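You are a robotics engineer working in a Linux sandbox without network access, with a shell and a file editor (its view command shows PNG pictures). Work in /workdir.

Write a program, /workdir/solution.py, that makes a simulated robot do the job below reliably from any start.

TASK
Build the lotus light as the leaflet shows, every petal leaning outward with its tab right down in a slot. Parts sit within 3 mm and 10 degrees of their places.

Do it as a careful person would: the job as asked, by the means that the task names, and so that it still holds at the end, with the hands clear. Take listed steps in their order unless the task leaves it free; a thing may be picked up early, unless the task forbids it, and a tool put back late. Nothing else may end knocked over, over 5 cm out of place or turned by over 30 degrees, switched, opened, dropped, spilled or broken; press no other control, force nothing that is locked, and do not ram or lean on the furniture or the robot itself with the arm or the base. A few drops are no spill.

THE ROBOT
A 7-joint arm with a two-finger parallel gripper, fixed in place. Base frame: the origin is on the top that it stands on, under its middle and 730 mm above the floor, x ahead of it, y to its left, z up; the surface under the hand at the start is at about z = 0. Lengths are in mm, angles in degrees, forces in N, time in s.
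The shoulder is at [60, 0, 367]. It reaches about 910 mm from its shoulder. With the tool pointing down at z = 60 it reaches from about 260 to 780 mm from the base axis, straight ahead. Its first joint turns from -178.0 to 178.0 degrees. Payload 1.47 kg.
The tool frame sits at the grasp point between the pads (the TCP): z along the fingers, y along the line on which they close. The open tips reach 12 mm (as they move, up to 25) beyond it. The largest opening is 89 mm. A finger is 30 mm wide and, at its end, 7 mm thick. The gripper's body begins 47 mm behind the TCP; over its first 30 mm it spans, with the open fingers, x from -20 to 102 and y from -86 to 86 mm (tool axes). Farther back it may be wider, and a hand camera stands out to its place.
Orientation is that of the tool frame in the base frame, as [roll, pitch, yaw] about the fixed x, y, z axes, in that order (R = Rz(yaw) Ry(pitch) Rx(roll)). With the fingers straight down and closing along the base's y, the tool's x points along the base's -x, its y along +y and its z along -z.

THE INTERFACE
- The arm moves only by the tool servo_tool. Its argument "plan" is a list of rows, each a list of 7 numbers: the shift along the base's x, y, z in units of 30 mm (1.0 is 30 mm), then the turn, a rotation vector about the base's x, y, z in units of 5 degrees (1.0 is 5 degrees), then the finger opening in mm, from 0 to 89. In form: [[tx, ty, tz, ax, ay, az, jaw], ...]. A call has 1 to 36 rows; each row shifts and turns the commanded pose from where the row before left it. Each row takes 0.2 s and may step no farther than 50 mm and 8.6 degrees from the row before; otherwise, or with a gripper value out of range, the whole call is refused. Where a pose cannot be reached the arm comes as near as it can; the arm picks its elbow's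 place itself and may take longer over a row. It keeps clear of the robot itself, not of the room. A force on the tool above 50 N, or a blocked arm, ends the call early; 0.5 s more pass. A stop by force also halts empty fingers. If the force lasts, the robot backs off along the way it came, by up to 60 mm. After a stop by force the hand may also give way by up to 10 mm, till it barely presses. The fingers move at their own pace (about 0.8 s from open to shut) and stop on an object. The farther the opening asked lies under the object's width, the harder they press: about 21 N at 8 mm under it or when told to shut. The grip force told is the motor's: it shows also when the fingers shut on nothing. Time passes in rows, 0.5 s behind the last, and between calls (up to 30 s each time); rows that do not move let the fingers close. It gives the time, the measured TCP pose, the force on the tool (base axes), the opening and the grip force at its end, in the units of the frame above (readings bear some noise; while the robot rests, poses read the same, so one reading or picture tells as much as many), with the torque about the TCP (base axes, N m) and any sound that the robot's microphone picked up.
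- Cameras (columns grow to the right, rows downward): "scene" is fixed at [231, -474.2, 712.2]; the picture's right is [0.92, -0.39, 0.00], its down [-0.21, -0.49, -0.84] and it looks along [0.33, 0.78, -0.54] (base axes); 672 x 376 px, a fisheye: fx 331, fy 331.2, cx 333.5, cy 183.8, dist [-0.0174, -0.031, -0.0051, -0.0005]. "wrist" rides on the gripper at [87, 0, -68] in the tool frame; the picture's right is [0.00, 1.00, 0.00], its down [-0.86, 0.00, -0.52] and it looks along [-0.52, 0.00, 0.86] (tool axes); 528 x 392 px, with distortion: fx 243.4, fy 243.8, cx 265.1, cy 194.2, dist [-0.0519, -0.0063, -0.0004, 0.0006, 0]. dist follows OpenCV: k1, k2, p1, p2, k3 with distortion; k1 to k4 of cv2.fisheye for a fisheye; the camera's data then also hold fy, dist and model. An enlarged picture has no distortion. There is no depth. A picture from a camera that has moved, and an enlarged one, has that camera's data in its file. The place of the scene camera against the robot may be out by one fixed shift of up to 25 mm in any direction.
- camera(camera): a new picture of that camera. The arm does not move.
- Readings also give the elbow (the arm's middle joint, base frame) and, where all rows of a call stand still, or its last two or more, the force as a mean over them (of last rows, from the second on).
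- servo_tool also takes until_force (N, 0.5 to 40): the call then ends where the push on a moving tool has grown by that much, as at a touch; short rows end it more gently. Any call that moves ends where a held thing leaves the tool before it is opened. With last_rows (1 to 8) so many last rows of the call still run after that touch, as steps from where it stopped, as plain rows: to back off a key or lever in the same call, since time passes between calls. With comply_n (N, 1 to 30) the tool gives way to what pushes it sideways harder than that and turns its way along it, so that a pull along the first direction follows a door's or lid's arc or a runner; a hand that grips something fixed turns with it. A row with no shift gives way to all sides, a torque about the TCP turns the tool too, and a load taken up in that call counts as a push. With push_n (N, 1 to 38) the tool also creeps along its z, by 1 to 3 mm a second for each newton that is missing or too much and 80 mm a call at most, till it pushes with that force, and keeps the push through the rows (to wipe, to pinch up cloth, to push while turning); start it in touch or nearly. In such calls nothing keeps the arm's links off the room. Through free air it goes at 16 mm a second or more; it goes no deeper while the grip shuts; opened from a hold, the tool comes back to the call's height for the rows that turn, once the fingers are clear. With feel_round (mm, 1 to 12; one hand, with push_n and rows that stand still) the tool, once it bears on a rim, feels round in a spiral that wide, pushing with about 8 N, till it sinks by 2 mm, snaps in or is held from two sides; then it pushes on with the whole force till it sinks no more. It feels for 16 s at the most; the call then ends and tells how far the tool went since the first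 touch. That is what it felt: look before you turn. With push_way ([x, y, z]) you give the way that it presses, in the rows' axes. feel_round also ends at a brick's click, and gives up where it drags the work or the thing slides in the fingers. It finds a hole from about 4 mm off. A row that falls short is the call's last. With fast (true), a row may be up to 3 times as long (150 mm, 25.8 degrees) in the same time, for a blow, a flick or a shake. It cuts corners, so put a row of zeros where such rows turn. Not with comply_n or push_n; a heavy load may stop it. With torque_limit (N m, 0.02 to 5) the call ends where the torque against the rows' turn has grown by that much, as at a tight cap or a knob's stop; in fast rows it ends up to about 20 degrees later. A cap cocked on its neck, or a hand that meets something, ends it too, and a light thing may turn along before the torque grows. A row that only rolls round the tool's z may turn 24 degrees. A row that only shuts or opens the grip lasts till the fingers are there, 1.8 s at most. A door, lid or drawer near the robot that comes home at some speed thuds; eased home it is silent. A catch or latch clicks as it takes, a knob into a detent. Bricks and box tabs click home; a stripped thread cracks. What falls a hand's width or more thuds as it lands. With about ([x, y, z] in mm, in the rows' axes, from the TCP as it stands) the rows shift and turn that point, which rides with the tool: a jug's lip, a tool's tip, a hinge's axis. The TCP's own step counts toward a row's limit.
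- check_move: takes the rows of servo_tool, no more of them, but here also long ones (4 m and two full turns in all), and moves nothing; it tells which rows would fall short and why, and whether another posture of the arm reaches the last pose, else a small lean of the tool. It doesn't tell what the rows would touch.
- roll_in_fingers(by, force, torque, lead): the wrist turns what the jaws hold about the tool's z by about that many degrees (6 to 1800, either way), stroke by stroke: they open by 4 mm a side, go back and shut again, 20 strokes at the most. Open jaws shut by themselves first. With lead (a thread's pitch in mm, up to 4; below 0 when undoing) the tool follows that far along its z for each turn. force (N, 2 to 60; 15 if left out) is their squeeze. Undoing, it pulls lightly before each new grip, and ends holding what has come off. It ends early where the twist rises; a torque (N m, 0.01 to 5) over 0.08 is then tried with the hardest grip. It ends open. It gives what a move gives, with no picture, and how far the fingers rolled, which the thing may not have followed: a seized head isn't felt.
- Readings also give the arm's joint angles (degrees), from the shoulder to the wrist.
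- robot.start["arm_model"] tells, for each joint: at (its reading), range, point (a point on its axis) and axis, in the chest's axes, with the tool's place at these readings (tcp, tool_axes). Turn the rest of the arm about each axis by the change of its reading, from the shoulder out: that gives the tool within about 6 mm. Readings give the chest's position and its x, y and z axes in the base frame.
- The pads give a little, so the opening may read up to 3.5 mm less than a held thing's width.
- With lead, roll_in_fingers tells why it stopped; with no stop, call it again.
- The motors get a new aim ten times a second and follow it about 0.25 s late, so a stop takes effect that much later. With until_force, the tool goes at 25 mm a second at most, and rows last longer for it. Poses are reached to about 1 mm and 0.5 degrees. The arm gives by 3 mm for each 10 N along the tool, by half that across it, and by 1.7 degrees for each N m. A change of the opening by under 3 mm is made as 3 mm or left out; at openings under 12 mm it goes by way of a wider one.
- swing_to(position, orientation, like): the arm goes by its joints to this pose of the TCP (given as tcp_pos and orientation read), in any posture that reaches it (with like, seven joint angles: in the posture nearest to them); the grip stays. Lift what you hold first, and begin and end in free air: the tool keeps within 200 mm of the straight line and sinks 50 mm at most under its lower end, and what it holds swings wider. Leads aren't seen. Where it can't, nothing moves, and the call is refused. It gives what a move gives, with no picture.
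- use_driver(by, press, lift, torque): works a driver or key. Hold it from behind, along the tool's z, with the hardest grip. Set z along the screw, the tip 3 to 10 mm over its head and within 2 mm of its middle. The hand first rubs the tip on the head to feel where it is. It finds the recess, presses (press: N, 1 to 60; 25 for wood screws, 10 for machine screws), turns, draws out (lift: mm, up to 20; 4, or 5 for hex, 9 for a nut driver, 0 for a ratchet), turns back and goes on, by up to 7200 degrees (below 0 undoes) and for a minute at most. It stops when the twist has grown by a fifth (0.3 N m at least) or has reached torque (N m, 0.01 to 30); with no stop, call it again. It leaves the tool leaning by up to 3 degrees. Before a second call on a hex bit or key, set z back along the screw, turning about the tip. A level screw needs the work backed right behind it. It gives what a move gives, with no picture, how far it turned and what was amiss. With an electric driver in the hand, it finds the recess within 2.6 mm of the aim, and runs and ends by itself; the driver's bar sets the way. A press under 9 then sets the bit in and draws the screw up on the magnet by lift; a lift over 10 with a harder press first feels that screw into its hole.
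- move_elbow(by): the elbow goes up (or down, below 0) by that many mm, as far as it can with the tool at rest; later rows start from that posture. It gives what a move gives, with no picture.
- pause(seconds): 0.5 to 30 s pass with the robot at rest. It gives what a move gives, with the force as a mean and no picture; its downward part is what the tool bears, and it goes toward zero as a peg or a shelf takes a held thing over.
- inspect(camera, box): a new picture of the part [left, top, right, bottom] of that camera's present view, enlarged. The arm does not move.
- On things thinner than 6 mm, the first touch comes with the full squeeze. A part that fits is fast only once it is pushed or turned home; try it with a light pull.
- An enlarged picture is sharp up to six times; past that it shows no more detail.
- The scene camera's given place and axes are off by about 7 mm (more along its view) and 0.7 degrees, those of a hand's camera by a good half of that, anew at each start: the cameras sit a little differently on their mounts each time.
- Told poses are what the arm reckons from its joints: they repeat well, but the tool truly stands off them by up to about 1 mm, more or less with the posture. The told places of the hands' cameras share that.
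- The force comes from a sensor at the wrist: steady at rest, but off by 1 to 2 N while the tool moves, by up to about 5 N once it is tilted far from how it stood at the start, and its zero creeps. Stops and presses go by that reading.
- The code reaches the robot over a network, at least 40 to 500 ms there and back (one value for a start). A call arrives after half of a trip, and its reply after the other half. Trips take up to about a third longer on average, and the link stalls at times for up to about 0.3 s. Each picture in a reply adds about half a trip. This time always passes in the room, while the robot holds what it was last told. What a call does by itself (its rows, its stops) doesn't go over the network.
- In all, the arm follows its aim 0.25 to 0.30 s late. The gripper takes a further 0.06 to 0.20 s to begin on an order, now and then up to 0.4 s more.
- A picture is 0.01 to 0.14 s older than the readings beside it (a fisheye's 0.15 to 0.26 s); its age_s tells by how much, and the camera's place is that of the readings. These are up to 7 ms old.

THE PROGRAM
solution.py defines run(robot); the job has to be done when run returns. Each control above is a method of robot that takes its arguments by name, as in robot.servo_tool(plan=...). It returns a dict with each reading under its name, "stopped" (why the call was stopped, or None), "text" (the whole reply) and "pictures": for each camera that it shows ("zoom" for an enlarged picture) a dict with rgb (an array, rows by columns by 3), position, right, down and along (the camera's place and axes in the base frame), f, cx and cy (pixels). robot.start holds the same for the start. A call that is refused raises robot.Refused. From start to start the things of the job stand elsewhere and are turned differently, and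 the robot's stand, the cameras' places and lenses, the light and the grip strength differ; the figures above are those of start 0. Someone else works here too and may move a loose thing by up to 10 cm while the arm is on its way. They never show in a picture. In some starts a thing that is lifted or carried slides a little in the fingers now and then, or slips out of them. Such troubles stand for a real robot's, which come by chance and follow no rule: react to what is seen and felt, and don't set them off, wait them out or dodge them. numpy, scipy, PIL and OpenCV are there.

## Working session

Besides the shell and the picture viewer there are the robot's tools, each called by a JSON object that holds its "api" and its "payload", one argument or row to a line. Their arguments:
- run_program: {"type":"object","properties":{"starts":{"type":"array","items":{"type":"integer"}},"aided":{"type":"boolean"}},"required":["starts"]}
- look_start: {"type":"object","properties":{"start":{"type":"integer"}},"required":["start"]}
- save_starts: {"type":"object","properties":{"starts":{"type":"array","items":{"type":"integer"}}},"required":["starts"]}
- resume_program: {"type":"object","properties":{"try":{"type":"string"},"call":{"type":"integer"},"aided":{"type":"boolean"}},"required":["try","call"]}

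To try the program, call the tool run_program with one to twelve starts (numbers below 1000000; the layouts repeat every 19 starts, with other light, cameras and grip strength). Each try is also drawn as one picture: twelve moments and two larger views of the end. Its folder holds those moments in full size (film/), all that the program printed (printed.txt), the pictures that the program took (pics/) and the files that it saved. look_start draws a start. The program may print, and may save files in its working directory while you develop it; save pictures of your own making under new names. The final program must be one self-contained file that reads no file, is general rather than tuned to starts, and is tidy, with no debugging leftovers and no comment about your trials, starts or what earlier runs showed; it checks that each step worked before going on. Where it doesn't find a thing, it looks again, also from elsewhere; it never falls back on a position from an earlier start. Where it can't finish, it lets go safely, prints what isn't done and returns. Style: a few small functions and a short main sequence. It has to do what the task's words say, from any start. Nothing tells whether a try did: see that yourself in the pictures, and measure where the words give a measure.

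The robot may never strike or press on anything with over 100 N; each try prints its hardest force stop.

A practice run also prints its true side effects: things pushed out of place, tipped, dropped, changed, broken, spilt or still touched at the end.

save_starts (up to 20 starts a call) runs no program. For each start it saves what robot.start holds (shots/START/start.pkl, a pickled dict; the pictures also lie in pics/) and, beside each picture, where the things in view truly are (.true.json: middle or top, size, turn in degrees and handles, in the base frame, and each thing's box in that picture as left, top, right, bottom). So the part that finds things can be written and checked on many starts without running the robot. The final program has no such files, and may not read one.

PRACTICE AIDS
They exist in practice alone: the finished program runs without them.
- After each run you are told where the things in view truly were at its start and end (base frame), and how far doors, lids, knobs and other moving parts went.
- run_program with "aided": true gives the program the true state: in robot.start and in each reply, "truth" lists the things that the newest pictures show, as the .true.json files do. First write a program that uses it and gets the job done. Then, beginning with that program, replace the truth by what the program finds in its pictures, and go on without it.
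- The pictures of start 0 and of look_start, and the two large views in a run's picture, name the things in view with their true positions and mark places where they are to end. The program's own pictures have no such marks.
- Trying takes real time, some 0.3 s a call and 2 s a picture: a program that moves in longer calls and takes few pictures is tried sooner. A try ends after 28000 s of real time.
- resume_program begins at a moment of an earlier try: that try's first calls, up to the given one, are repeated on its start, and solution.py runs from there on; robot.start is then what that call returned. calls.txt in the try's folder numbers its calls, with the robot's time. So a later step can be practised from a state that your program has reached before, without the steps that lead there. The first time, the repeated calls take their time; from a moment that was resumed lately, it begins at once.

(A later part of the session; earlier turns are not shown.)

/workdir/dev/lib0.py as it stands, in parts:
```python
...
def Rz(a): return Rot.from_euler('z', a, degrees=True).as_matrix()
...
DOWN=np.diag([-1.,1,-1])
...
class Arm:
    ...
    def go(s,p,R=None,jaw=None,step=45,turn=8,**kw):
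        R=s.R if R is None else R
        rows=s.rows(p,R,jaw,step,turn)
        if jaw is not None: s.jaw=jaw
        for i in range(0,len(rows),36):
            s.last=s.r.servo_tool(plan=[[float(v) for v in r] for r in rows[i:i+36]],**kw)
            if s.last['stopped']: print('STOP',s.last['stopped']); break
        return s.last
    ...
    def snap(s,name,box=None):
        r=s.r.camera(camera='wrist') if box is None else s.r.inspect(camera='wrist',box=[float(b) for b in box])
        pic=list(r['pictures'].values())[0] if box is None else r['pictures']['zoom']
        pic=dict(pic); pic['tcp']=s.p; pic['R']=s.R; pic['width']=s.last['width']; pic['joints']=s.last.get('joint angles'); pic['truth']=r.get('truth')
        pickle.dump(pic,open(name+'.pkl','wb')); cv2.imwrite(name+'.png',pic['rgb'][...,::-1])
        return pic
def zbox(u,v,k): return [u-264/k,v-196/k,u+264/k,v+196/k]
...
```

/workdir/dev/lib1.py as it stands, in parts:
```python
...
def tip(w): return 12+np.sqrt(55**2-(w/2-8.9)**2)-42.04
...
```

```bash
cd /workdir; cat runs/008_start9/printed.txt | cut -c1-220; sed -n '/^def run/,$p' solution.py
```

```text
swing 8.4 [   0.    -1.6  -17.6  141.9   -0.8   39.6 -167. ] [-8.4  0.   8.5  0.2  0.5 -0.1 -0.3] [-0.3  0.2 -0.1]
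  down [ -8.9  12.8   9.4   1.8   4.6 -14.4  -3.3] [0.7 0.  0.4] []
at light 11.1 [ 440.  -120.8   39.2] [-179.6, 0.0, 149.9] F [-0.3, -0.4, 0.4] T [0.07, -0.05, 0.0] w 54.8 0.0  []
grip 12.6 [ 439.5 -120.4   39. ] [-179.7, 0.0, 150.0] F [-0.1, -0.2, 0.1] T [0.04, -0.01, 0.01] w 38.0 24.1  []
lift 14.0 [ 439.  -119.9   98.4] [-179.9, 0.0, 149.8] F [0.4, 0.0, -0.6] T [0.0, 0.05, 0.0] w 38.0 24.4  []
x0.1 22.1 [ 288.8 -100.3   60.4] [-179.9, 0.0, 149.8] F [0.0, -0.1, -0.4] T [0.01, 0.0, 0.0] w 38.0 24.7  []
x0.1 23.2 [ 288.9 -100.3   60.5] [-179.9, 0.1, 149.8] F [-0.2, -0.4, -0.3] T [0.06, -0.03, 0.0] w 38.0 24.8  []
x0.1 24.3 [ 288.9 -100.3   60.5] [-179.9, 0.1, 149.8] F [0.0, -0.3, -0.4] T [0.05, 0.01, 0.01] w 38.0 24.5  []
x0.2 25.5 [ 288.9 -100.3   60.5] [-179.9, 0.1, 149.8] F [0.1, -0.5, -0.3] T [0.08, 0.03, 0.01] w 38.0 24.2  []
x0.2 26.7 [ 288.9 -100.3   60.5] [-179.9, 0.1, 149.8] F [0.1, -0.3, -0.5] T [0.04, 0.02, 0.0] w 38.0 23.6  []
x-0.1 27.9 [ 288.9 -100.3   60.5] [-179.9, 0.1, 149.8] F [0.2, -0.2, -0.5] T [0.03, 0.03, 0.01] w 38.0 24.3  []
x-0.1 29.1 [ 288.9 -100.3   60.5] [-179.9, 0.1, 149.8] F [-0.1, -0.1, -0.7] T [0.02, -0.01, 0.0] w 38.0 24.0  []
x-0.1 30.2 [ 288.9 -100.3   60.5] [-179.9, 0.1, 149.8] F [0.0, -0.5, -0.4] T [0.07, 0.01, 0.0] w 38.0 24.4  []
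x-0.2 31.3 [ 288.9 -100.3   60.5] [-179.9, 0.1, 149.8] F [0.0, -0.4, -0.5] T [0.06, 0.0, 0.0] w 38.0 24.7  []
x-0.2 32.4 [ 288.9 -100.3   60.5] [-179.9, 0.1, 149.8] F [0.3, -0.3, -0.5] T [0.04, 0.05, 0.01] w 38.0 24.3  []
down 37.0 [288.8 -99.9  50.8] [-179.9, 0.1, 149.8] F [0.4, -0.2, -0.2] T [0.01, 0.06, 0.0] w 38.0 24.6 stopped in row 18: the force on the tool changed by as much as was asked; the commanded pose now lies on the row's li
p 38.8 [288.7 -99.9  50.8] [-179.9, 0.1, 149.8] F [0.3, 0.0, -0.3] T [-0.02, 0.06, -0.01] w 38.0 24.6  []
swing 52.0 [ 24.6 -14.7  -0.  155.6  -0.   39.1 114.6] [-1.4  0.1  1.3 -0.3  0.9  0.3 -1. ] [ 0.6 -0.   0.5]
  down [ -2.3  15.2   2.4   2.6  -0.7 -17.7   0.9] [-1.  -0.3 -0.7] []
[-0.05 -0.85  0.26]
grip 61.3 [359.1 136.3  63.9] [179.7, -0.5, -90.3] F [-0.8, -1.2, 3.2] T [-0.01, 0.08, -0.03] w 48.4 4.4  []
out 64.8 [358.8 136.9  82.7] [180.0, -0.3, -89.9] F [0.3, -0.2, -0.4] T [0.03, 0.04, -0.01] w 55.5 28.6  []
[ 0.09 -0.41  0.46]
in 78.0 [ 265.2 -172.2   81.8] [-179.7, -0.2, -108.0] F [0.3, 0.0, -0.4] T [0.0, 0.05, 0.01] w 55.5 27.6  []
in 79.5 [ 265.2 -172.1   81.8] [-179.7, -0.2, -108.0] F [0.5, 0.2, -0.5] T [-0.03, 0.08, 0.0] w 55.5 27.7  []
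in 81.1 [ 265.1 -172.3   80.9] [-179.7, -0.2, -108.0] F [0.3, 0.1, -0.4] T [-0.02, 0.05, 0.01] w 55.5 27.6  []
in 82.6 [ 265.1 -172.3   80.9] [-179.7, -0.2, -108.0] F [0.3, 0.0, -0.4] T [-0.01, 0.05, 0.0] w 55.5 28.4  []
in 84.1 [ 265.2 -172.    79.9] [-179.7, -0.2, -108.0] F [0.5, 0.2, -0.4] T [-0.03, 0.08, -0.01] w 55.5 27.8  []
in 85.6 [ 265.1 -172.    79.9] [-179.7, -0.2, -108.0] F [0.5, 0.0, -0.5] T [0.0, 0.09, 0.0] w 55.5 28.3  []
in 87.3 [ 265.1 -172.    79.9] [-179.7, -0.2, -108.0] F [0.4, 0.0, -0.5] T [0.0, 0.06, -0.01] w 55.5 28.5  []
in 88.8 [ 265.1 -172.2   78.7] [-179.7, -0.2, -108.0] F [-0.1, -0.3, -0.1] T [-0.01, 0.03, 0.0] w 55.5 27.4  []
down 95.4 [ 265.7 -172.    67.3] [-179.7, -0.2, -108.0] F [0.0, -0.8, 0.6] T [0.01, 0.04, 0.0] w 55.5 27.4 stopped in row 26: the force on the tool changed by as much as was asked; the commanded pose now lies on the row'
swing 108.1 [-4.830e+01  7.500e+00 -4.000e-01  1.308e+02  1.000e-01  4.180e+01
 -1.387e+02] [ 3.5  0.  -3.5  0.   1.  -0.1 -0.8] [-0.1 -0.1  0. ]
  down [  3.6   9.8  -3.3   1.6   1.6 -11.3  -0.9] [0.3 0.1 0.4] []
[0.2  0.1  0.59]
grip 117.6 [ 359.4 -340.4   68.3] [-179.8, -0.1, 90.0] F [0.0, -0.3, 0.9] T [0.05, 0.06, -0.01] w 34.0 3.8  []
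out 121.2 [ 359.2 -339.4   87.7] [-179.8, -0.1, 90.0] F [0.2, -0.2, -0.3] T [0.03, 0.04, -0.01] w 34.0 3.7  []
[-0.48 -0.16 -0.11]
in 133.8 [ 301.9 -140.1   86.4] [180.0, 0.0, 108.4] F [0.6, -0.2, -0.5] T [0.02, 0.1, -0.01] w 34.0 4.3  []
in 135.3 [ 301.9 -140.1   86.4] [180.0, 0.0, 108.4] F [0.5, -0.1, -0.2] T [0.01, 0.08, -0.01] w 34.0 4.1  []
in 136.8 [ 301.8 -139.9   85.4] [180.0, 0.0, 108.4] F [0.5, 0.0, -0.7] T [0.0, 0.07, 0.0] w 34.0 3.8  []
in 138.3 [ 301.8 -139.8   85.4] [180.0, 0.0, 108.4] F [0.7, -0.1, -0.3] T [0.01, 0.1, 0.0] w 34.0 3.8  []
in 139.8 [ 301.9 -139.9   84.3] [180.0, 0.0, 108.4] F [0.2, 0.1, -0.1] T [-0.01, 0.05, 0.0] w 34.0 4.6  []
in 141.4 [ 301.9 -139.9   84.3] [180.0, 0.0, 108.4] F [0.4, -0.1, -0.3] T [0.02, 0.07, 0.0] w 34.0 3.9  []
in 142.9 [ 301.7 -140.    83.4] [180.0, 0.0, 108.4] F [0.0, -0.4, -0.5] T [0.06, 0.02, -0.01] w 34.0 3.9  []
in 144.4 [ 301.6 -139.9   83.4] [180.0, 0.0, 108.4] F [0.3, -0.2, -0.7] T [0.04, 0.05, -0.01] w 34.0 3.6  []
down 150.9 [ 301.9 -140.2   71.9] [180.0, 0.0, 108.4] F [0.2, -0.5, -0.2] T [0.04, 0.02, 0.0] w 34.0 3.9 stopped in row 25: the force on the tool changed by as much as was asked; the commanded pose now lies on the row's 
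def run(robot):
    a=Arm(robot); k=BK(robot.start); off=np.array([-.6,-.3,0])
    R=Rz(-30)@DOWN
    jaw(a,55); visit(a,k,[440,-120,120],R); a.go([440,-120,6+9+tip(38)],R); st(a,'at light'); jaw(a,28); st(a,'grip'); a.go(a.p+[0,0,60]); st(a,'lift')
    c=np.array([289.3,-99.7,0])+off
    a.go(c+[0,0,80],R); fine(a,c+[0,0,28+9+tip(38)],R); a.snap('tl',zbox(265,230,2))
    for d in (.1,.1,.1,.2,.2,-.1,-.1,-.1,-.2,-.2): step(a,[d,0,0]); st(a,f'x{d}')
    step(a,[0,0,-20],40-4,until_force=3); st(a,'down'); a.last=robot.pause(seconds=1); st(a,'p')
    jaw(a,55); a.go(a.p+[0,0,80]); a.snap('tl2',zbox(265,120,2))
    # pink petal, blade edges
    o=np.array([359.45,159.85,22.5])+off; g=np.array([0,-22.7,26.5]); R=Rz(90)@DOWN
    for nm,o,g,w,R,slot,ang in (('p',o,g,56,Rz(90)@DOWN,53,-108),('w',np.array([359.3,-329.9,22.5])+off,np.array([0,-9,29]),42,Rz(-90)@DOWN,33,-72)):
        p=o+g+[0,0,tip(w)-8]; jaw(a,w+12); visit(a,k,p+[0,0,60],R); a.go(p,R); print(fine(a,p,R)); a.snap(nm+'pre',zbox(265,230,2))
        jaw(a,w-10); st(a,'grip'); a.snap(nm+'grip',zbox(265,230,2)); step(a,[0,0,20],10); st(a,'out'); a.go(a.p+[0,0,70]);a.snap(nm+'up',zbox(265,230,2))
        Rs=Rz(ang+90)@R@(Ry(0)); s=c+Rz(ang)@[slot,0,0]+[0,0,26.5]; t=s+Rz(ang+90)@(p-o)
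        a.go(t+[0,0,90],Rs); a.go(t+[0,0,17],Rs); print(fine(a,t+[0,0,16],Rs)); a.snap(nm+'over',zbox(265,200,2)); a.snap(nm+'overz',zbox(265,170,5))
        for i in range(8):
            step(a,[0,0,-.5],1,2); st(a,'in')
        a.snap(nm+'touch',zbox(265,200,2))
        step(a,[0,0,-13],26,until_force=3); st(a,'down'); a.snap(nm+'in',zbox(265,200,2))
        jaw(a,w+8); a.go(a.p+[0,0,60]); a.snap(nm+'end',zbox(265,150,2))
```

```bash
cd /workdir; cat dev/mont2.py; cd runs/008_start9; python ../../dev/mont2.py /tmp/m1.png 3 1 wpre.png wgrip.png wup.png wover.png woverz.png wtouch.png win.png wend.png tl2.png;  python ../../dev/mont2.py /tmp/m2.png 3 1 ppre.png pgrip.png pup.png pover.png poverz.png ptouch.png pin.png pend.png tl.png
```

```text
import sys
from PIL import Image,ImageDraw
out,n,sc=sys.argv[1],int(sys.argv[2]),float(sys.argv[3]); fs=sys.argv[4:]
ims=[Image.open(f).convert('RGB') for f in fs]; ims=[i.resize((int(i.width*sc),int(i.height*sc)),Image.LANCZOS) for i in ims]
w=max(i.width for i in ims);h=max(i.height for i in ims)
m=Image.new('RGB',(w*n,h*((len(ims)+n-1)//n))); d=ImageDraw.Draw(m)
for k,i in enumerate(ims):
    m.paste(i,(w*(k%n),h*(k//n))); d.text((w*(k%n)+3,h*(k//n)+3),fs[k].replace('runs/','')[-40:],fill=(255,255,0))
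m.save(out); print(m.size)
(1584, 1179)
(1584, 1179)
```

View /tmp/m1.png

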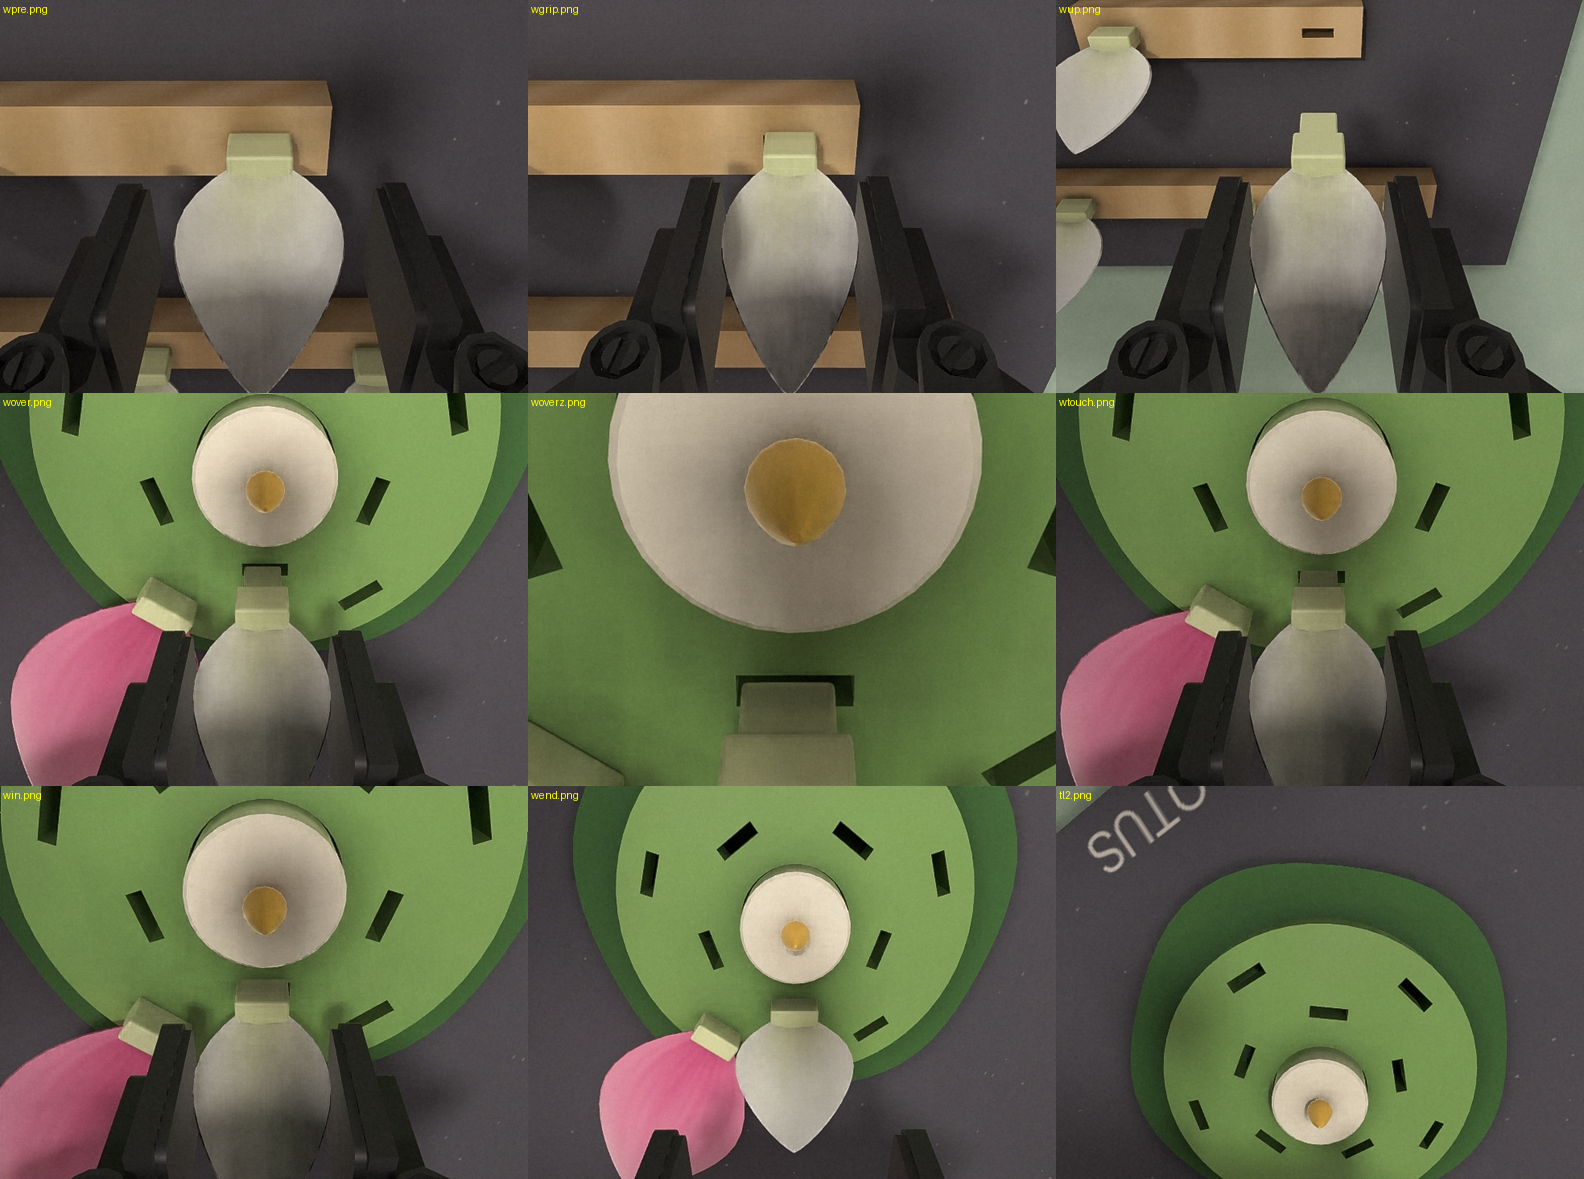

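View /tmp/m2.png

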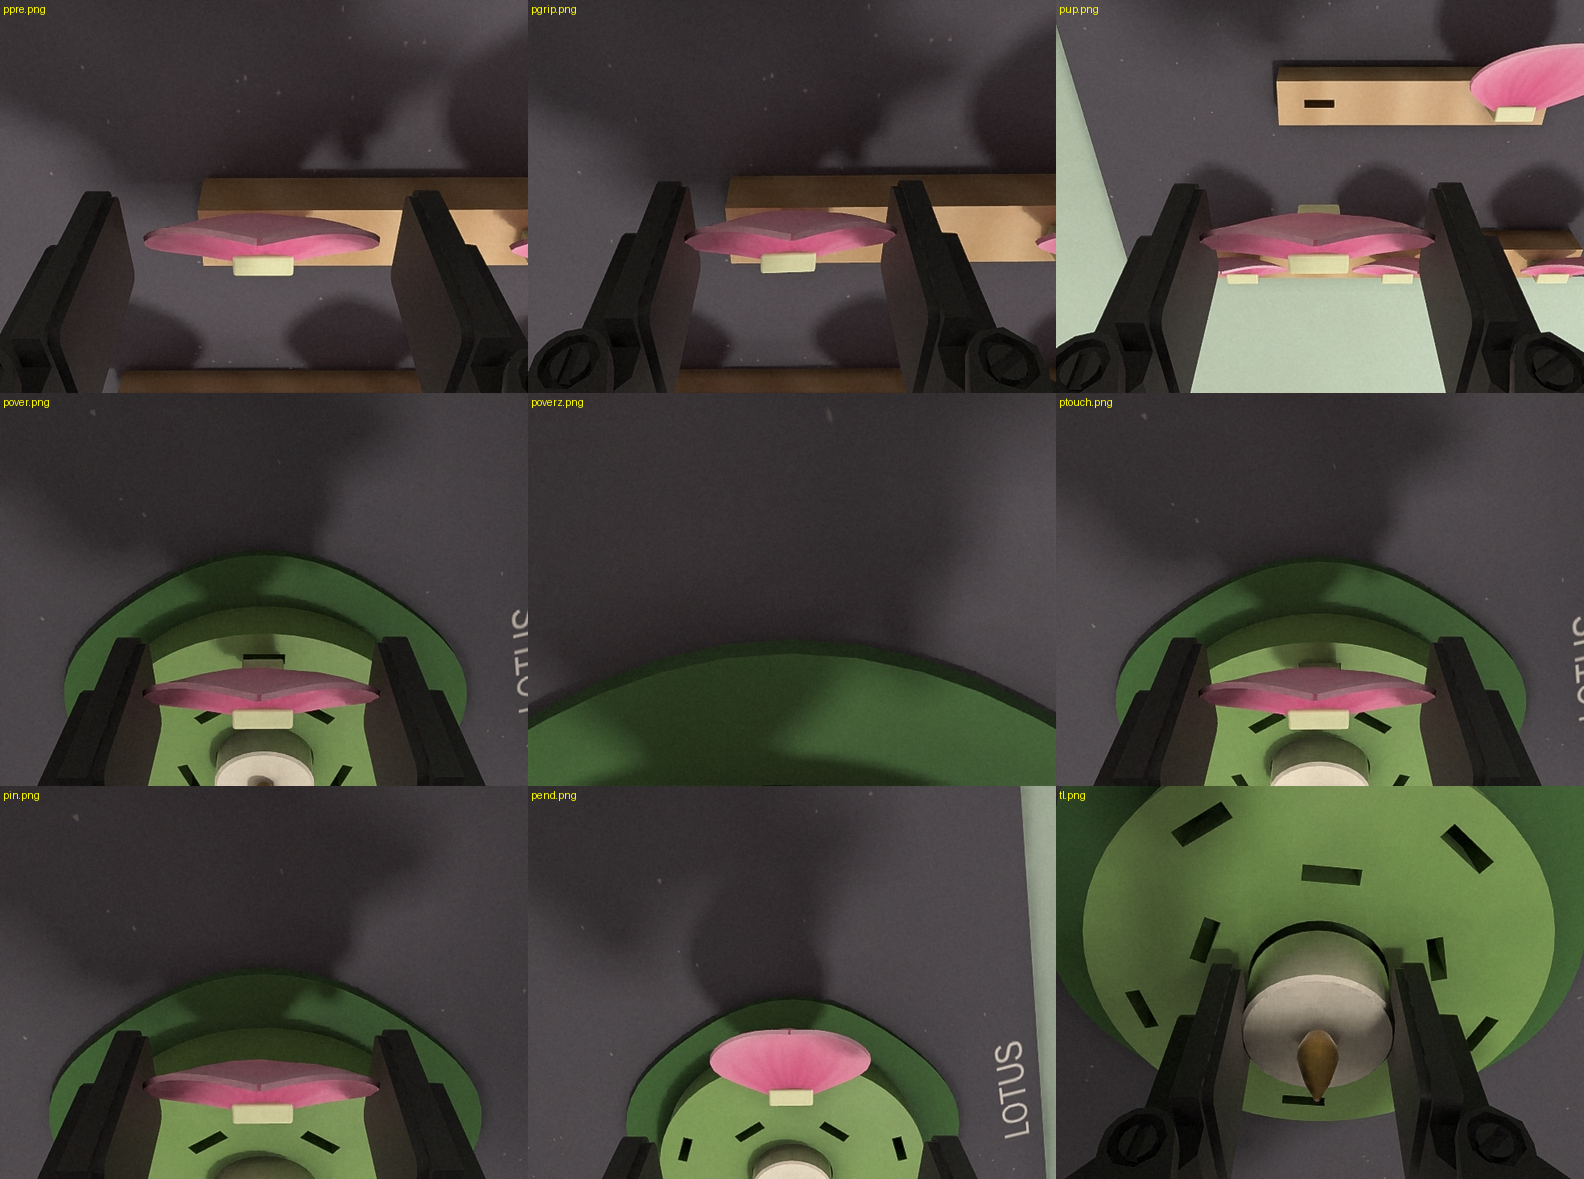

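```bash
cd /workdir; cut -c1-170 runs/008_start9/calls.txt | sed -n '1,200p'
```

```text
1 1.5 s servo_tool
2 8.4 s swing_to
3 9.8 s servo_tool
4 11.1 s servo_tool
5 12.6 s servo_tool
6 14.0 s servo_tool
7 15.7 s servo_tool
8 16.8 s servo_tool
9 18.1 s servo_tool
10 19.2 s servo_tool
11 20.4 s servo_tool
12 20.8 s inspect
13 22.1 s servo_tool
14 23.2 s servo_tool
15 24.3 s servo_tool
16 25.5 s servo_tool
17 26.7 s servo_tool
18 27.9 s servo_tool
19 29.1 s servo_tool
20 30.2 s servo_tool
21 31.3 s servo_tool
22 32.4 s servo_tool
23 37.0 s servo_tool
24 38.8 s pause
25 40.4 s servo_tool
26 42.1 s servo_tool
27 42.5 s inspect
28 44.0 s servo_tool
29 45.4 s servo_tool
30 52.0 s swing_to
31 53.3 s servo_tool
32 54.7 s servo_tool
33 55.8 s servo_tool
34 56.9 s servo_tool
35 58.1 s servo_tool
36 59.2 s servo_tool
37 59.6 s inspect
38 61.3 s servo_tool
39 61.7 s inspect
40 64.8 s servo_tool
41 66.3 s servo_tool
42 66.7 s inspect
43 69.4 s servo_tool
44 70.8 s servo_tool
45 72.0 s servo_tool
46 73.1 s servo_tool
47 74.2 s servo_tool
48 75.3 s servo_tool
49 75.7 s inspect
50 76.3 s inspect
51 78.0 s servo_tool
52 79.5 s servo_tool
53 81.1 s servo_tool
54 82.6 s servo_tool
55 84.1 s servo_tool
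56 85.6 s servo_tool
57 87.3 s servo_tool
58 88.8 s servo_tool
59 89.2 s inspect
60 95.4 s servo_tool
61 95.8 s inspect
62 97.6 s servo_tool
63 99.0 s servo_tool
64 99.5 s inspect
65 101.2 s servo_tool
66 102.5 s servo_tool
67 108.1 s swing_to
68 109.4 s servo_tool
69 110.7 s servo_tool
70 111.9 s servo_tool
71 113.0 s servo_tool
72 114.1 s servo_tool
73 115.2 s servo_tool
74 115.6 s inspect
75 117.6 s servo_tool
76 118.0 s inspect
77 121.2 s servo_tool
78 122.6 s servo_tool
79 123.0 s inspect
80 125.3 s servo_tool
81 126.6 s servo_tool
82 127.7 s servo_tool
83 128.8 s servo_tool
84 129.9 s servo_tool
85 131.1 s servo_tool
86 131.5 s inspect
87 132.1 s inspect
88 133.8 s servo_tool
89 135.3 s servo_tool
90 136.8 s servo_tool
91 138.3 s servo_tool
92 139.8 s servo_tool
93 141.4 s servo_tool
94 142.9 s servo_tool
95 144.4 s servo_tool
96 144.8 s inspect
97 150.9 s servo_tool
98 151.3 s inspect
99 153.1 s servo_tool
100 154.4 s servo_tool
101 154.8 s inspect
```

```bash
cd /workdir; cat dev/shape.py; cat dev/ba.py; cat dev/cam.py; cat dev/lying.txt
```

```text
import sys,glob; sys.path.insert(0,'dev')
from ba import *
h=np.load('dev/h9.npy')
S=np.array([0,.06,.12,.2,.28,.36,.44,.52,.6,.68,.76,.84,.92,1.])
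def box_tris(lo,hi):
    V=np.array([[x,y,z] for x in (lo[0],hi[0]) for y in (lo[1],hi[1]) for z in (lo[2],hi[2])],float)
    F=[(0,1,3,2),(4,6,7,5),(0,4,5,1),(2,3,7,6),(0,2,6,4),(1,5,7,3)]
    return np.array([V[[f[0],f[i],f[i+1]]] for f in F for i in (1,2)])
def box_edges(lo,hi,n=5):
    P=[];T=[];c=(np.array(lo)+hi)/2;d=(np.array(hi)-lo)/2
    for a in range(3):
        b,e=(a+1)%3,(a+2)%3
        for s in (-1,1):
            for u in (-1,1):
                for t in np.linspace(-.7,.7,n):
                    p=np.zeros(3);p[a]=t*d[a];p[b]=s*d[b];p[e]=u*d[e];P.append(c+p);T.append(np.eye(3)[a])
    return np.array(P),np.array(T)
def surf(g,s,v,side):
    cx,cy,cz,x0,z0,lean,L,t,cup,bend,cup2=g[:11]; w=np.interp(s,S,g[11:25]); y=w*v
    n=np.interp(s,S,g[25:])-(cup*(w/20)**2+cup2*w/20)*(1-v*v)+side*t/2; a=np.radians(lean)
    return np.stack([x0+s*L*np.sin(a)-n*np.cos(a),y,z0+s*L*np.cos(a)+n*np.sin(a)],-1)
def mesh(g):
    T=[]
    s,v=np.meshgrid(S,np.linspace(-1,1,7),indexing='ij'); G=[surf(g,s,v,k) for k in (-1,1)]
    quads=lambda A:[np.stack([A[:-1,:-1],A[1:,:-1],A[1:,1:]],2).reshape(-1,3,3),np.stack([A[:-1,:-1],A[1:,1:],A[:-1,1:]],2).reshape(-1,3,3)]
    for A in G+[np.stack([G[0][:,j],G[1][:,j]],1) for j in (0,-1)]: T+=quads(A)
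    T=np.concatenate(T); B=box_tris([-g[0]/2,-g[1]/2,0],[g[0]/2,g[1]/2,g[2]])
    return np.concatenate([T,B]),np.r_[np.ones(len(T)),2*np.ones(len(B))]
def edges(g):
    P=[];T=[]
    for v in (-1,1):
        for k in (-1,1):
            A=surf(g,S,v,k)
            for t in (.17,.5,.83): P.append(A[:-1]+t*np.diff(A,axis=0)); T.append(np.diff(A,axis=0))
    A=surf(g,*np.meshgrid(S[1:-1],np.linspace(-1,1,7),indexing='ij'),-1); P.append(((A[:,1:]+A[:,:-1])/2).reshape(-1,3)); T.append(np.diff(A,axis=1).reshape(-1,3))
    A=A[:,1:-1]; P.append(((A[1:]+A[:-1])/2).reshape(-1,3)); T.append(np.diff(A,axis=0).reshape(-1,3))
    P=np.concatenate(P);T=np.concatenate(T); p,t=box_edges([-g[0]/2,-g[1]/2,0],[g[0]/2,g[1]/2,g[2]])
    return np.r_[P,p],np.r_[T/np.linalg.norm(T,axis=1)[:,None],t],np.r_[np.ones(len(P)),2*np.ones(len(p))]
def cast(o,D,T,lab):
    e1=T[:,1]-T[:,0];e2=T[:,2]-T[:,0];s=o-T[:,0];q=np.cross(s,e1)
    det=D@np.cross(e2,e1).T; det[np.abs(det)<1e-9]=1e-9; u=D@np.cross(e2,s).T/det; v=D@q.T/det; t=(e2*q).sum(1)/det
    t=np.where((u>=0)&(v>=0)&(u+v<=1)&(t>0),t,np.inf); i=t.argmin(1); d=t.min(1); return np.where(np.isfinite(d),lab[i],0),d
def rays(c,uv):
    D=(uv[:,:1]-c['cx'])/c['f']*c['right']+(uv[:,1:]-c['cy'])/c['f']*c['down']+c['along']; return D/np.linalg.norm(D,axis=1)[:,None]
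def pose(x): return Rz(-90)@Rot.from_rotvec(x[3:6],degrees=True).as_matrix(),x[:3]
def csearch(im,uv,n,w):
    s=np.arange(-w,w+.01,.5); q=uv[:,None]+n[:,None]*s[:,None]
    v=np.stack([map_coordinates(im[...,k],[q[...,1],q[...,0]],order=1,cval=np.nan) for k in range(3)],-1)
    g=np.linalg.norm(np.gradient(v,axis=1),axis=2); ok=np.isfinite(g).all(1); g=np.nan_to_num(g)
    i=(g*np.exp(-(s/w)**2)).argmax(1); m=g[np.arange(len(g)),i]; wt=np.maximum(g-0.5*m[:,None],0)*(np.abs(s-s[i][:,None])<2)
    return uv+n*((wt*s).sum(1)/(wt.sum(1)+1e-9))[:,None],ok&(m>.6)
if __name__=='__main__':
    k=sys.argv[1]; fs=sorted(glob.glob(f'runs/007_start9/{k}*.pkl')); pics=[pickle.load(open(f,'rb')) for f in fs]; n=len(pics)
    def feat(im):
        f=gaussian_filter(im.astype(float),(.7,.7,0))
        if k=='p':
            r,g,b=f.transpose(2,0,1); pk=np.clip(np.minimum(r-g,2*(b-g)+40),0,42); return np.stack([pk*4,g*(1-pk/42),r*(1-pk/42)*.5],-1)
        return f
    ims=[feat(p['rgb']) for p in pics]
    prof=np.array([.3,.47,.62,.79,.92,.99,1,.96,.87,.74,.58,.41,.22,.01])
    if k=='p': g=np.r_[7.8,17.8,11.2,1.3,9.6,47.5,62.5,1.5,2.6,0,0,10,14.6,18.2,22.3,25.3,27.2,27.9,27.5,26,22.9,18.9,14,8,.3,np.zeros(14)]; x=np.r_[359.4,159.9,22.5,0,2,0]
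    else: g=np.r_[7.8,17.8,11.2,1.6,10,21,54.3,1.4,3.7,0,0,8.5,12.5,15.9,19,20.7,21,20.7,19.5,17.5,15,12,8.8,5,.3,np.zeros(14)]; x=np.r_[359.3,-329.7,22.4,0,2,0]
    X=np.r_[x,g,np.zeros(6*n)]; ng=len(g); X0=X.copy()
    for w in (16,14,12,10,8,6,4,3,3,3):
        ob=[]; R,t=pose(X); g=X[6:6+ng]; P,T,lab=edges(g); M,ml=mesh(g); P=P@R.T+t;T=T@R.T;M=M@R.T+t; vis=[]
        for i,(p,im) in enumerate(zip(pics,ims)):
            c=cam(p,h,'pic',X[6+ng+6*i:][:6]); uv=proj(c,P); d=proj(c,P+T*.1)-uv; nn=np.c_[d[:,1],-d[:,0]]; nn/=np.linalg.norm(nn,axis=1)[:,None]
            dist=np.linalg.norm(P-c['position'],axis=1); (la,da),(lb,db)=[cast(c['position'],rays(c,uv+s*nn*.15),M,ml) for s in (1,-1)]
            keep=((la==lab)&(np.abs(da-dist)<3)&(lb!=lab)&(db>dist))|((lb==lab)&(np.abs(db-dist)<3)&(la!=lab)&(da>dist))
            q,ok=csearch(im,uv,nn,w); ob.append((q,nn,ok&keep))
            v=p['rgb'][...,::-1].copy()
            for u in uv[keep]: cv2.circle(v,tuple(np.int32(u*16)),16,(0,255,0),-1,shift=4)
            vis.append(v)
        def res(X):
            R,t=pose(X); g=X[6:6+ng]; P=edges(g)[0]@R.T+t
            r=[(((proj(cam(p,h,'pic',X[6+ng+6*i:][:6]),P)-q)*nn).sum(1))[ok]/(w/6) for i,(p,(q,nn,ok)) in enumerate(zip(pics,ob))]
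            r=np.concatenate(r); r=np.sign(r)*np.sqrt(np.log1p(r*r))
            return np.r_[r,(X[2]-22.5)/.05,(X[6+ng:].reshape(-1,6)/[.15,.15,.15,.02,.02,.02]).ravel(),(X-X0)[6:6+ng]/np.r_[[3]*3,.001,.001,.001,5,.1,3,.001,.001,[4]*13,.01,[4]*14],np.diff(X[31:45],2)/.1,(X[4]-2)/.3]
        s=least_squares(res,X,x_scale='jac',max_nfev=12); X=s.x
        print(w,np.median(np.abs(s.fun))*w/6,X[:6],X[6:17],X[17:31],X[31:45])
    np.save(f'dev/g_{k}.npy',X[6:6+ng]); M=mesh(X[6:6+ng])[0].reshape(-1,3); print(M.min(0),M.max(0))
    while len(vis)%4: vis.append(vis[0]*0)
    cv2.imwrite(f'/tmp/fit_{k}.png',np.vstack([np.hstack([v[:392,:527] for v in vis[i:i+4]]) for i in range(0,len(vis),4)]))
import sys,glob; sys.path.insert(0,'dev')
from cam import *; from lib0 import *
from scipy.optimize import least_squares
from scipy.ndimage import map_coordinates, gaussian_filter
np.set_printoptions(precision=3,suppress=True,linewidth=160)
RC=np.array([[0,-0.85582,-0.51728],[1,0,0],[0,-0.51728,0.85582]]); PC=np.array([86.5,0,-67.7])
def cam(p,h,mode='pic',dv=np.zeros(6)):
    if mode=='pic': R=Rot.from_matrix(np.c_[p['right'],p['down'],p['along']]).as_matrix(); t=p['position']
    else: R=p['R']@RC; t=p['tcp']+p['R']@PC
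    t=t+R@h[:3]+dv[:3]; R=R@Rot.from_rotvec(h[3:6]+dv[3:],degrees=True).as_matrix()
    return dict(position=t,right=R[:,0],down=R[:,1],along=R[:,2],f=p['f']*(1+(h[6] if len(h)>6 else 0)/100),cx=p['cx'],cy=p['cy'])
def model(g):
    x,y,z,yaw,ri,ro,L,W,Rt,Rh=g; P=[];N=[]
    for k in range(10):
        r=ro if k%2 else ri; M=Rz(yaw+36*k)
        for s in (-1,1):
            for t in np.linspace(-.38,.38,6): P.append(M@[r+s*W/2,t*L,0]); N.append(M@[s,0,0])
            for t in (-.2,.2): P.append(M@[r+t*W,s*L/2,0]); N.append(M@[0,s,0])
    for a in range(0,360,15):
        P.append(Rz(a)@[Rt,0,0]); N.append(Rz(a)@[-1,0,0]); P.append(Rz(a)@[Rh,0,0]); N.append(Rz(a)@[1,0,0])
    return np.array(P)+[x,y,z],np.array(N)
def search(im,uv,n,w):
    s=np.arange(-w,w+.01,.25); q=uv[:,None]+n[:,None]*s[:,None]
    v=map_coordinates(im,[q[...,1],q[...,0]],order=1,cval=np.nan); g=np.gradient(v,axis=1); ok=np.isfinite(g).all(1); g=np.nan_to_num(g)
    i=g.argmax(1); m=g.max(1); wt=np.maximum(g-0.5*m[:,None],0)*(np.abs(s-s[i][:,None])<2)
    d=(wt*s).sum(1)/(wt.sum(1)+1e-9); return uv+n*d[:,None],ok&(m>1)
if __name__=='__main__':
    pics=[pickle.load(open(f,'rb')) for f in sorted(glob.glob('runs/007_start9/b*.pkl'))]
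    ims=[gaussian_filter(p['rgb'][...,1].astype(float),0.7) for p in pics]
    g0=np.array([289,-100,26,0,33,54,14.7,4.5,63,19.5]); n=len(pics)
    # coarse: per view shift from the dark blobs
    obs=[]
    for p,im in zip(pics,ims):
        c=cam(p,np.zeros(6)); P,N=model(g0); uv=proj(c,P); nn=proj(c,P+N*.1)-uv; T=proj(c,P+np.cross(N,[0,0,1])*.1)-uv; T/=np.linalg.norm(T,axis=1)[:,None]; nn-=T*(nn*T).sum(1)[:,None]; nn/=np.linalg.norm(nn,axis=1)[:,None]
        f=lambda q: map_coordinates(im,[q[:,1],q[:,0]],order=1)
        sh=max(((i,j) for i in range(-24,25) for j in range(-24,25)),key=lambda s:(f(uv+s+nn*2)-f(uv+s-nn*2)).sum())
        q,ok=search(im,uv+sh,nn,4); obs.append((q,nn,ok))
    for mode,free_f,sv in (('pic',0,.3),('tcp',0,.3),('pic',1,.3),('pic',0,.001),('tcp',0,.001)):
      x=np.r_[g0,np.zeros(7+6*n)]; ob=list(obs)
      for it in range(3):
        def res(x):
            P,N=model(x[:10]); r=[]
            for i,(p,(q,nn,ok)) in enumerate(zip(pics,ob)):
                r.append((((proj(cam(p,x[10:17],mode,x[17+6*i:23+6*i]),P)-q)*nn).sum(1))[ok]/.3)
            return np.r_[np.concatenate(r),(x[17:].reshape(-1,6)/[sv,sv,sv,sv/10,sv/10,sv/10]).ravel(),x[16]/(10 if free_f else 1e-3)]
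        s=least_squares(res,x,loss='soft_l1',x_scale='jac'); x=s.x; P,N=model(x[:10])
        ob=[(lambda t:(t[0],o[1],t[1]))(search(im,proj(cam(p,x[10:17],mode,x[17+6*i:23+6*i]),P),o[1],2.5)) for i,(p,im,o) in enumerate(zip(pics,ims,ob))]
      print(mode,sv,'cost',s.cost,'med',np.median(np.abs(s.fun))*.3,'\n',x[:10],x[10:17]); 
      if sv>.01: print(x[17:].reshape(-1,6).std(0))
      if (mode,free_f,sv)==('pic',0,.3): np.save('dev/h9.npy',x[10:16]); print(x[17:].reshape(-1,6))
import numpy as np, cv2, pickle, json
def proj(c,P):
    P=np.asarray(P,float); sh=P.shape[:-1]; d=P.reshape(-1,3)-c['position']
    x=np.c_[d@c['right'],d@c['down'],d@c['along']]; z=np.maximum(x[:,2],1e-3); a,b=x[:,0]/z,x[:,1]/z
    if 'dist' in c:
        k=c['dist']; r2=a*a+b*b
        if c['model']=='fisheye':
            r=np.sqrt(r2)+1e-9; t=np.arctan(r); g=t*(1+k[0]*t**2+k[1]*t**4+k[2]*t**6+k[3]*t**8)/r; a,b=a*g,b*g
        else:
            g=1+k[0]*r2+k[1]*r2*r2; g[r2>3]=10; a,b=a*g+2*k[2]*a*b+k[3]*(r2+2*a*a),b*g+k[2]*(r2+2*b*b)+2*k[3]*a*b
    return np.c_[a*c['f']+c['cx'],b*c.get('fy',c['f'])+c['cy']].reshape(*sh,2)
LY= {(90, -21): [('w', [505.0, -340.0, 6.0], 44.0, 79)], (74, -43): [('p', [204.0, 212.0, 22.0], -170.0, 37), ('w', [545.0, -378.0, 4.0], -108.0, 73), ('w', [819.0, -144.0, 9.0], 35.0, 74)], (92, 13): [('p', [323.0, 292.0, 21.0], 52.0, 36), ('w', [504.0, -332.0, 6.0], 57.0, 79)], (93, -2): [('p', [229.0, 190.0, 10.0], -156.0, 52), ('p', [304.0, 318.0, 13.0], 94.0, 55)], (92, -12): [('p', [109.0, 508.0, 10.0], 20.0, 52), ('p', [54.0, 317.0, 16.0], 71.0, 52), ('w', [371.0, -132.0, 9.0], 178.0, 74), ('w', [342.0, -51.0, 10.0], -137.0, 73)], (89, -26): [('p', [326.0, -19.0, 17.0], 62.0, 48), ('w', [475.0, -659.0, 8.0], 155.0, 67)], (78, 36): [('p', [180.0, 312.0, 10.0], 147.0,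 52)], (45, -65): [('p', [172.0, 356.0, 14.0], 23.0, 39), ('w', [469.0, -325.0, 10.0], 14.0, 73)], (97, 41): [('p', [157.0, 519.0, 7.0], 80.0, 57), ('p', [276.0, 402.0, 22.0], 30.0, 34)], (58, -51): [], (38, -82): [('p', [209.0, 21.0, 22.0], 122.0, 34)], (40, -71): [('p', [483.0, 210.0, 8.0], 77.0, 58), ('w', [459.0, -443.0, 10.0], 88.0, 73)], (55, 80): [('p', [44.0, 422.0, 22.0], 117.0, 33), ('p', [139.0, 477.0, 12.0], -131.0, 52), ('w', [691.0, 56.0, 4.0], 31.0, 73)], (95, -47): [('p', [446.0, 196.0, 18.0], 135.0, 52)], (98, -43): [('p', [467.0, 205.0, 10.0], 111.0, 52)], (44, -82): [], (86, -60): [('p', [321.0, 326.0, 18.0], 85.0, 40), ('w', [140.0, -318.0, 6.0], 168.0, 79)], (54, -83): [('p', [310.0, 241.0, 21.0], 60.0, 36), ('p', [450.0, 283.0, 14.0], -155.0, 45)], (97, -46): [('p', [141.0, 468.0, 4.0], -110.0, 52), ('p', [315.0, 459.0, 10.0], -4.0, 52), ('w', [504.0, -162.0, 6.0], 18.0, 79)]}
```

```bash
cd /workdir; cat > dev/exp1.py <<'EOF'
def rel(a,d,n=1,**kw):
    a.last=a.r.servo_tool(plan=[[*[float(v)/30/n for v in d],0,0,0,float(a.jaw)]]*n,**kw)
def run(robot):
    a=Arm(robot); a.jaw=46; off=np.array([-.6,-.3,0]); c=np.array([289.3,-99.7,0])+off
    o=np.array([359.45,159.85,22.5])+off; g=np.array([0,-22.7,26.5]); R=Rz(90)@DOWN; w=56; ang=-108
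    p=o+g+[0,0,tip(w)-8]; Rs=Rz(ang+90)@R; s=c+Rz(ang)@[53,0,0]+[0,0,26.5]; t=s+Rz(ang+90)@(p-o)
    a.go(t+[0,0,90],Rs); a.go(t+[0,0,50],Rs)
    cmd=np.zeros(3); p0=a.p
    for d,n in [([0,0,-2.4],1),([.2,0,-2.4],1),([.2,0,-2.4],1),([0,.3,-2.4],1),([0,-.2,-1.2],1),([-.3,0,-1.2],1),([0,0,-1.2],1),([0,0,-4],1),([.2,.2,-4],1),([0,0,4],1),([0,0,-4],1),([2,0,0],1),([-2,0,0],1),([0,2,0],1),([0,-2,0],1)]+[([0,0,-.3],1)]*8+[([.3,0,0],1)]*6+[([0,.3,0],1)]*6:
        rel(a,d,n); cmd+=d; print(d,(a.p-p0-cmd).round(2),a.last['orientation'],a.last['joint angles'])
    for k,(dx,dy) in enumerate([(0,0),(.7,0),(-.7,0),(0,1),(0,-1),(1.4,0),(-1.4,0)]):
        q=t+Rz(ang)@[dx,dy,0]
        a.go(q+[0,0,24],Rs); a.go(q+[0,0,20],Rs); a.go(q+[0,0,16],Rs); print('off',dx,dy,(Rz(-ang)@(a.p-t)).round(2)); a.snap(f'o{k}a',zbox(265,240,4))
        rel(a,[0,0,-12],5,until_force=2); print((Rz(-ang)@(a.p-t)).round(2),a.last['force'],a.last['width'],a.last['stopped']); a.snap(f'o{k}b',zbox(265,240,4))
        a.go(a.p+[0,0,t[2]+24-a.p[2]])
EOF
cat dev/lib0.py dev/lib1.py dev/exp1.py > solution.py
```

```text
(no output)
```

{"api": "resume_program", "payload": {
  "try": "008_start9",
  "call": 41
}}

```text
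start 9: the program ran to its end; ended at 163 s after 86 calls; force stops 0; side effects: lotus outer is still touched; picture: runs/009_start9/film.png
truly, at the start (base frame, mm): electric tea light middle [440.0, -120.0, 25.0], turned -164.0 degrees; pink lotus petal middle [224.0, 247.0, 40.0], turned -90.0 degrees; pink lotus petal middle [314.0, 247.0, 40.0], turned -90.0 degrees; pink lotus petal middle [404.0, 247.0, 40.0], turned -90.0 degrees; pink lotus petal middle [269.0, 137.0, 40.0], turned -90.0 degrees; pink lotus petal middle [359.0, 137.0, 40.0], turned -90.0 degrees; white lotus petal middle [224.0, -440.0, 45.0], turned -90.0 degrees; white lotus petal middle [314.0, -440.0, 45.0], turned -90.0 degrees; white lotus petal middle [404.0, -440.0, 45.0], turned -90.0 degrees; white lotus petal middle [269.0, -340.0, 45.0], turned -90.0 degrees; white lotus petal middle [359.0, -340.0, 45.0], turned -90.0 degrees; lotus base middle [289.0, -100.0, 16.0], turned -90.0 degrees; lotus project board middle [324.0, -100.0, 11.0], turned -90.0 degrees; lotus leaflet middle [589.0, -100.0, 133.0], turned -90.0 degrees
truly, at the end (base frame, mm): electric tea light middle [290.0, -99.0, 37.0], turned -164.0 degrees; pink lotus petal middle [224.0, 247.0, 40.0], turned -90.0 degrees; pink lotus petal middle [314.0, 247.0, 40.0], turned -90.0 degrees; pink lotus petal middle [404.0, 247.0, 40.0], turned -90.0 degrees; pink lotus petal middle [269.0, 137.0, 40.0], turned -90.0 degrees; pink lotus petal middle [267.0, -168.0, 69.0], turned -108.0 degrees; white lotus petal middle [314.0, -440.0, 45.0], turned -90.0 degrees; white lotus petal middle [404.0, -440.0, 45.0], turned -90.0 degrees; white lotus petal middle [359.0, -340.0, 45.0], turned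 -90.0 degrees; lotus base middle [290.0, -99.0, 16.0], turned -90.0 degrees; lotus project board middle [324.0, -100.0, 11.0], turned -90.0 degrees; lotus leaflet middle [589.0, -100.0, 133.0], turned -90.0 degrees
7]
[0.3, 0, 0] [-0.3  0.  -0.1] [179.9, 0.1, -108.1] [-6.3, -0.5, -33.8, 169.1, -1.4, 11.5, 69.3]
[0.3, 0, 0] [-0.6  0.  -0.1] [179.9, 0.1, -108.1] [-6.3, -0.5, -33.8, 169.1, -1.4, 11.5, 69.3]
[0.3, 0, 0] [ 0.1  0.8 -0.1] [179.9, 0.1, -108.1] [-6.2, -0.4, -33.7, 169.0, -1.2, 11.5, 69.4]
[0.3, 0, 0] [-0.2  0.7 -0. ] [179.9, 0.1, -108.1] [-6.2, -0.4, -33.7, 169.0, -1.2, 11.5, 69.4]
[0, 0.3, 0] [-0.2  0.4 -0. ] [179.9, 0.1, -108.1] [-6.2, -0.4, -33.7, 169.0, -1.2, 11.5, 69.4]
[0, 0.3, 0] [-0.2  0.1 -0. ] [179.9, 0.1, -108.1] [-6.2, -0.4, -33.7, 169.0, -1.2, 11.5, 69.4]
[0, 0.3, 0] [-0.2 -0.2 -0. ] [179.9, 0.1, -108.1] [-6.2, -0.4, -33.7, 169.0, -1.2, 11.5, 69.4]
[0, 0.3, 0] [ 0.1  0.9 -0.1] [179.9, 0.1, -108.1] [-6.1, -0.5, -33.6, 169.1, -1.4, 11.4, 69.8]
[0, 0.3, 0] [-0.   0.5 -0.1] [179.9, 0.1, -108.1] [-6.1, -0.5, -33.6, 169.1, -1.4, 11.4, 69.8]
[0, 0.3, 0] [-0.   0.2 -0.1] [179.9, 0.1, -108.1] [-6.1, -0.5, -33.6, 169.1, -1.4, 11.4, 69.8]
off 0 0 [-1.42 -0.15 16.76]
[-1.14 -0.69 13.96] [0.5, -0.2, -0.3] 55.5 stopped in row 3: the force on the tool changed by as much as was asked; the commanded pose now lies on the row's line, as far along as the tool got
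off 0.7 0 [ 0.39 -0.2  16.46]
[ 0.39 -0.2  13.06] [0.4, -0.1, 0.1] 55.5 stopped in row 3: the force on the tool changed by as much as was asked; the commanded pose now lies on the row's line, as far along as the tool got
off -0.7 0 [-0.59 -0.1  15.86]
[-0.28 -0.1  11.46] [0.3, -0.4, -0.2] 55.5 stopped in row 4: the force on the tool changed by as much as was asked; the commanded pose now lies on the row's line, as far along as the tool got
off 0 1 [-0.2   1.29 15.16]
[ 0.9   1.13 10.66] [-0.1, 0.2, -0.3] 55.5 stopped in row 4: the force on the tool changed by as much as was asked; the commanded pose now lies on the row's line, as far along as the tool got
off 0 -1 [ 0.09 -1.24 16.16]
[ 0.13 -1.02  7.76] [0.6, 0.0, -0.4] 55.5 stopped in row 5: the force on the tool changed by as much as was asked; the commanded pose now lies on the row's line, as far along as the tool got
off 1.4 0 [ 1.43  0.14 15.86]
[ 1.59 -0.02  6.16] [0.0, -0.3, -0.1] 55.5 stopped in row 5: the force on the tool changed by as much as was asked; the commanded pose now lies on the row's line, as far along as the tool got
off -1.4 0 [-0.94  0.32 15.66]
[-0.66 -0.22  6.06] [0.6, 0.0, 0.0] 55.5 stopped in row 5: the force on the tool changed by as much as was asked; the commanded pose now lies on the row's line, as far along as the tool got
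```

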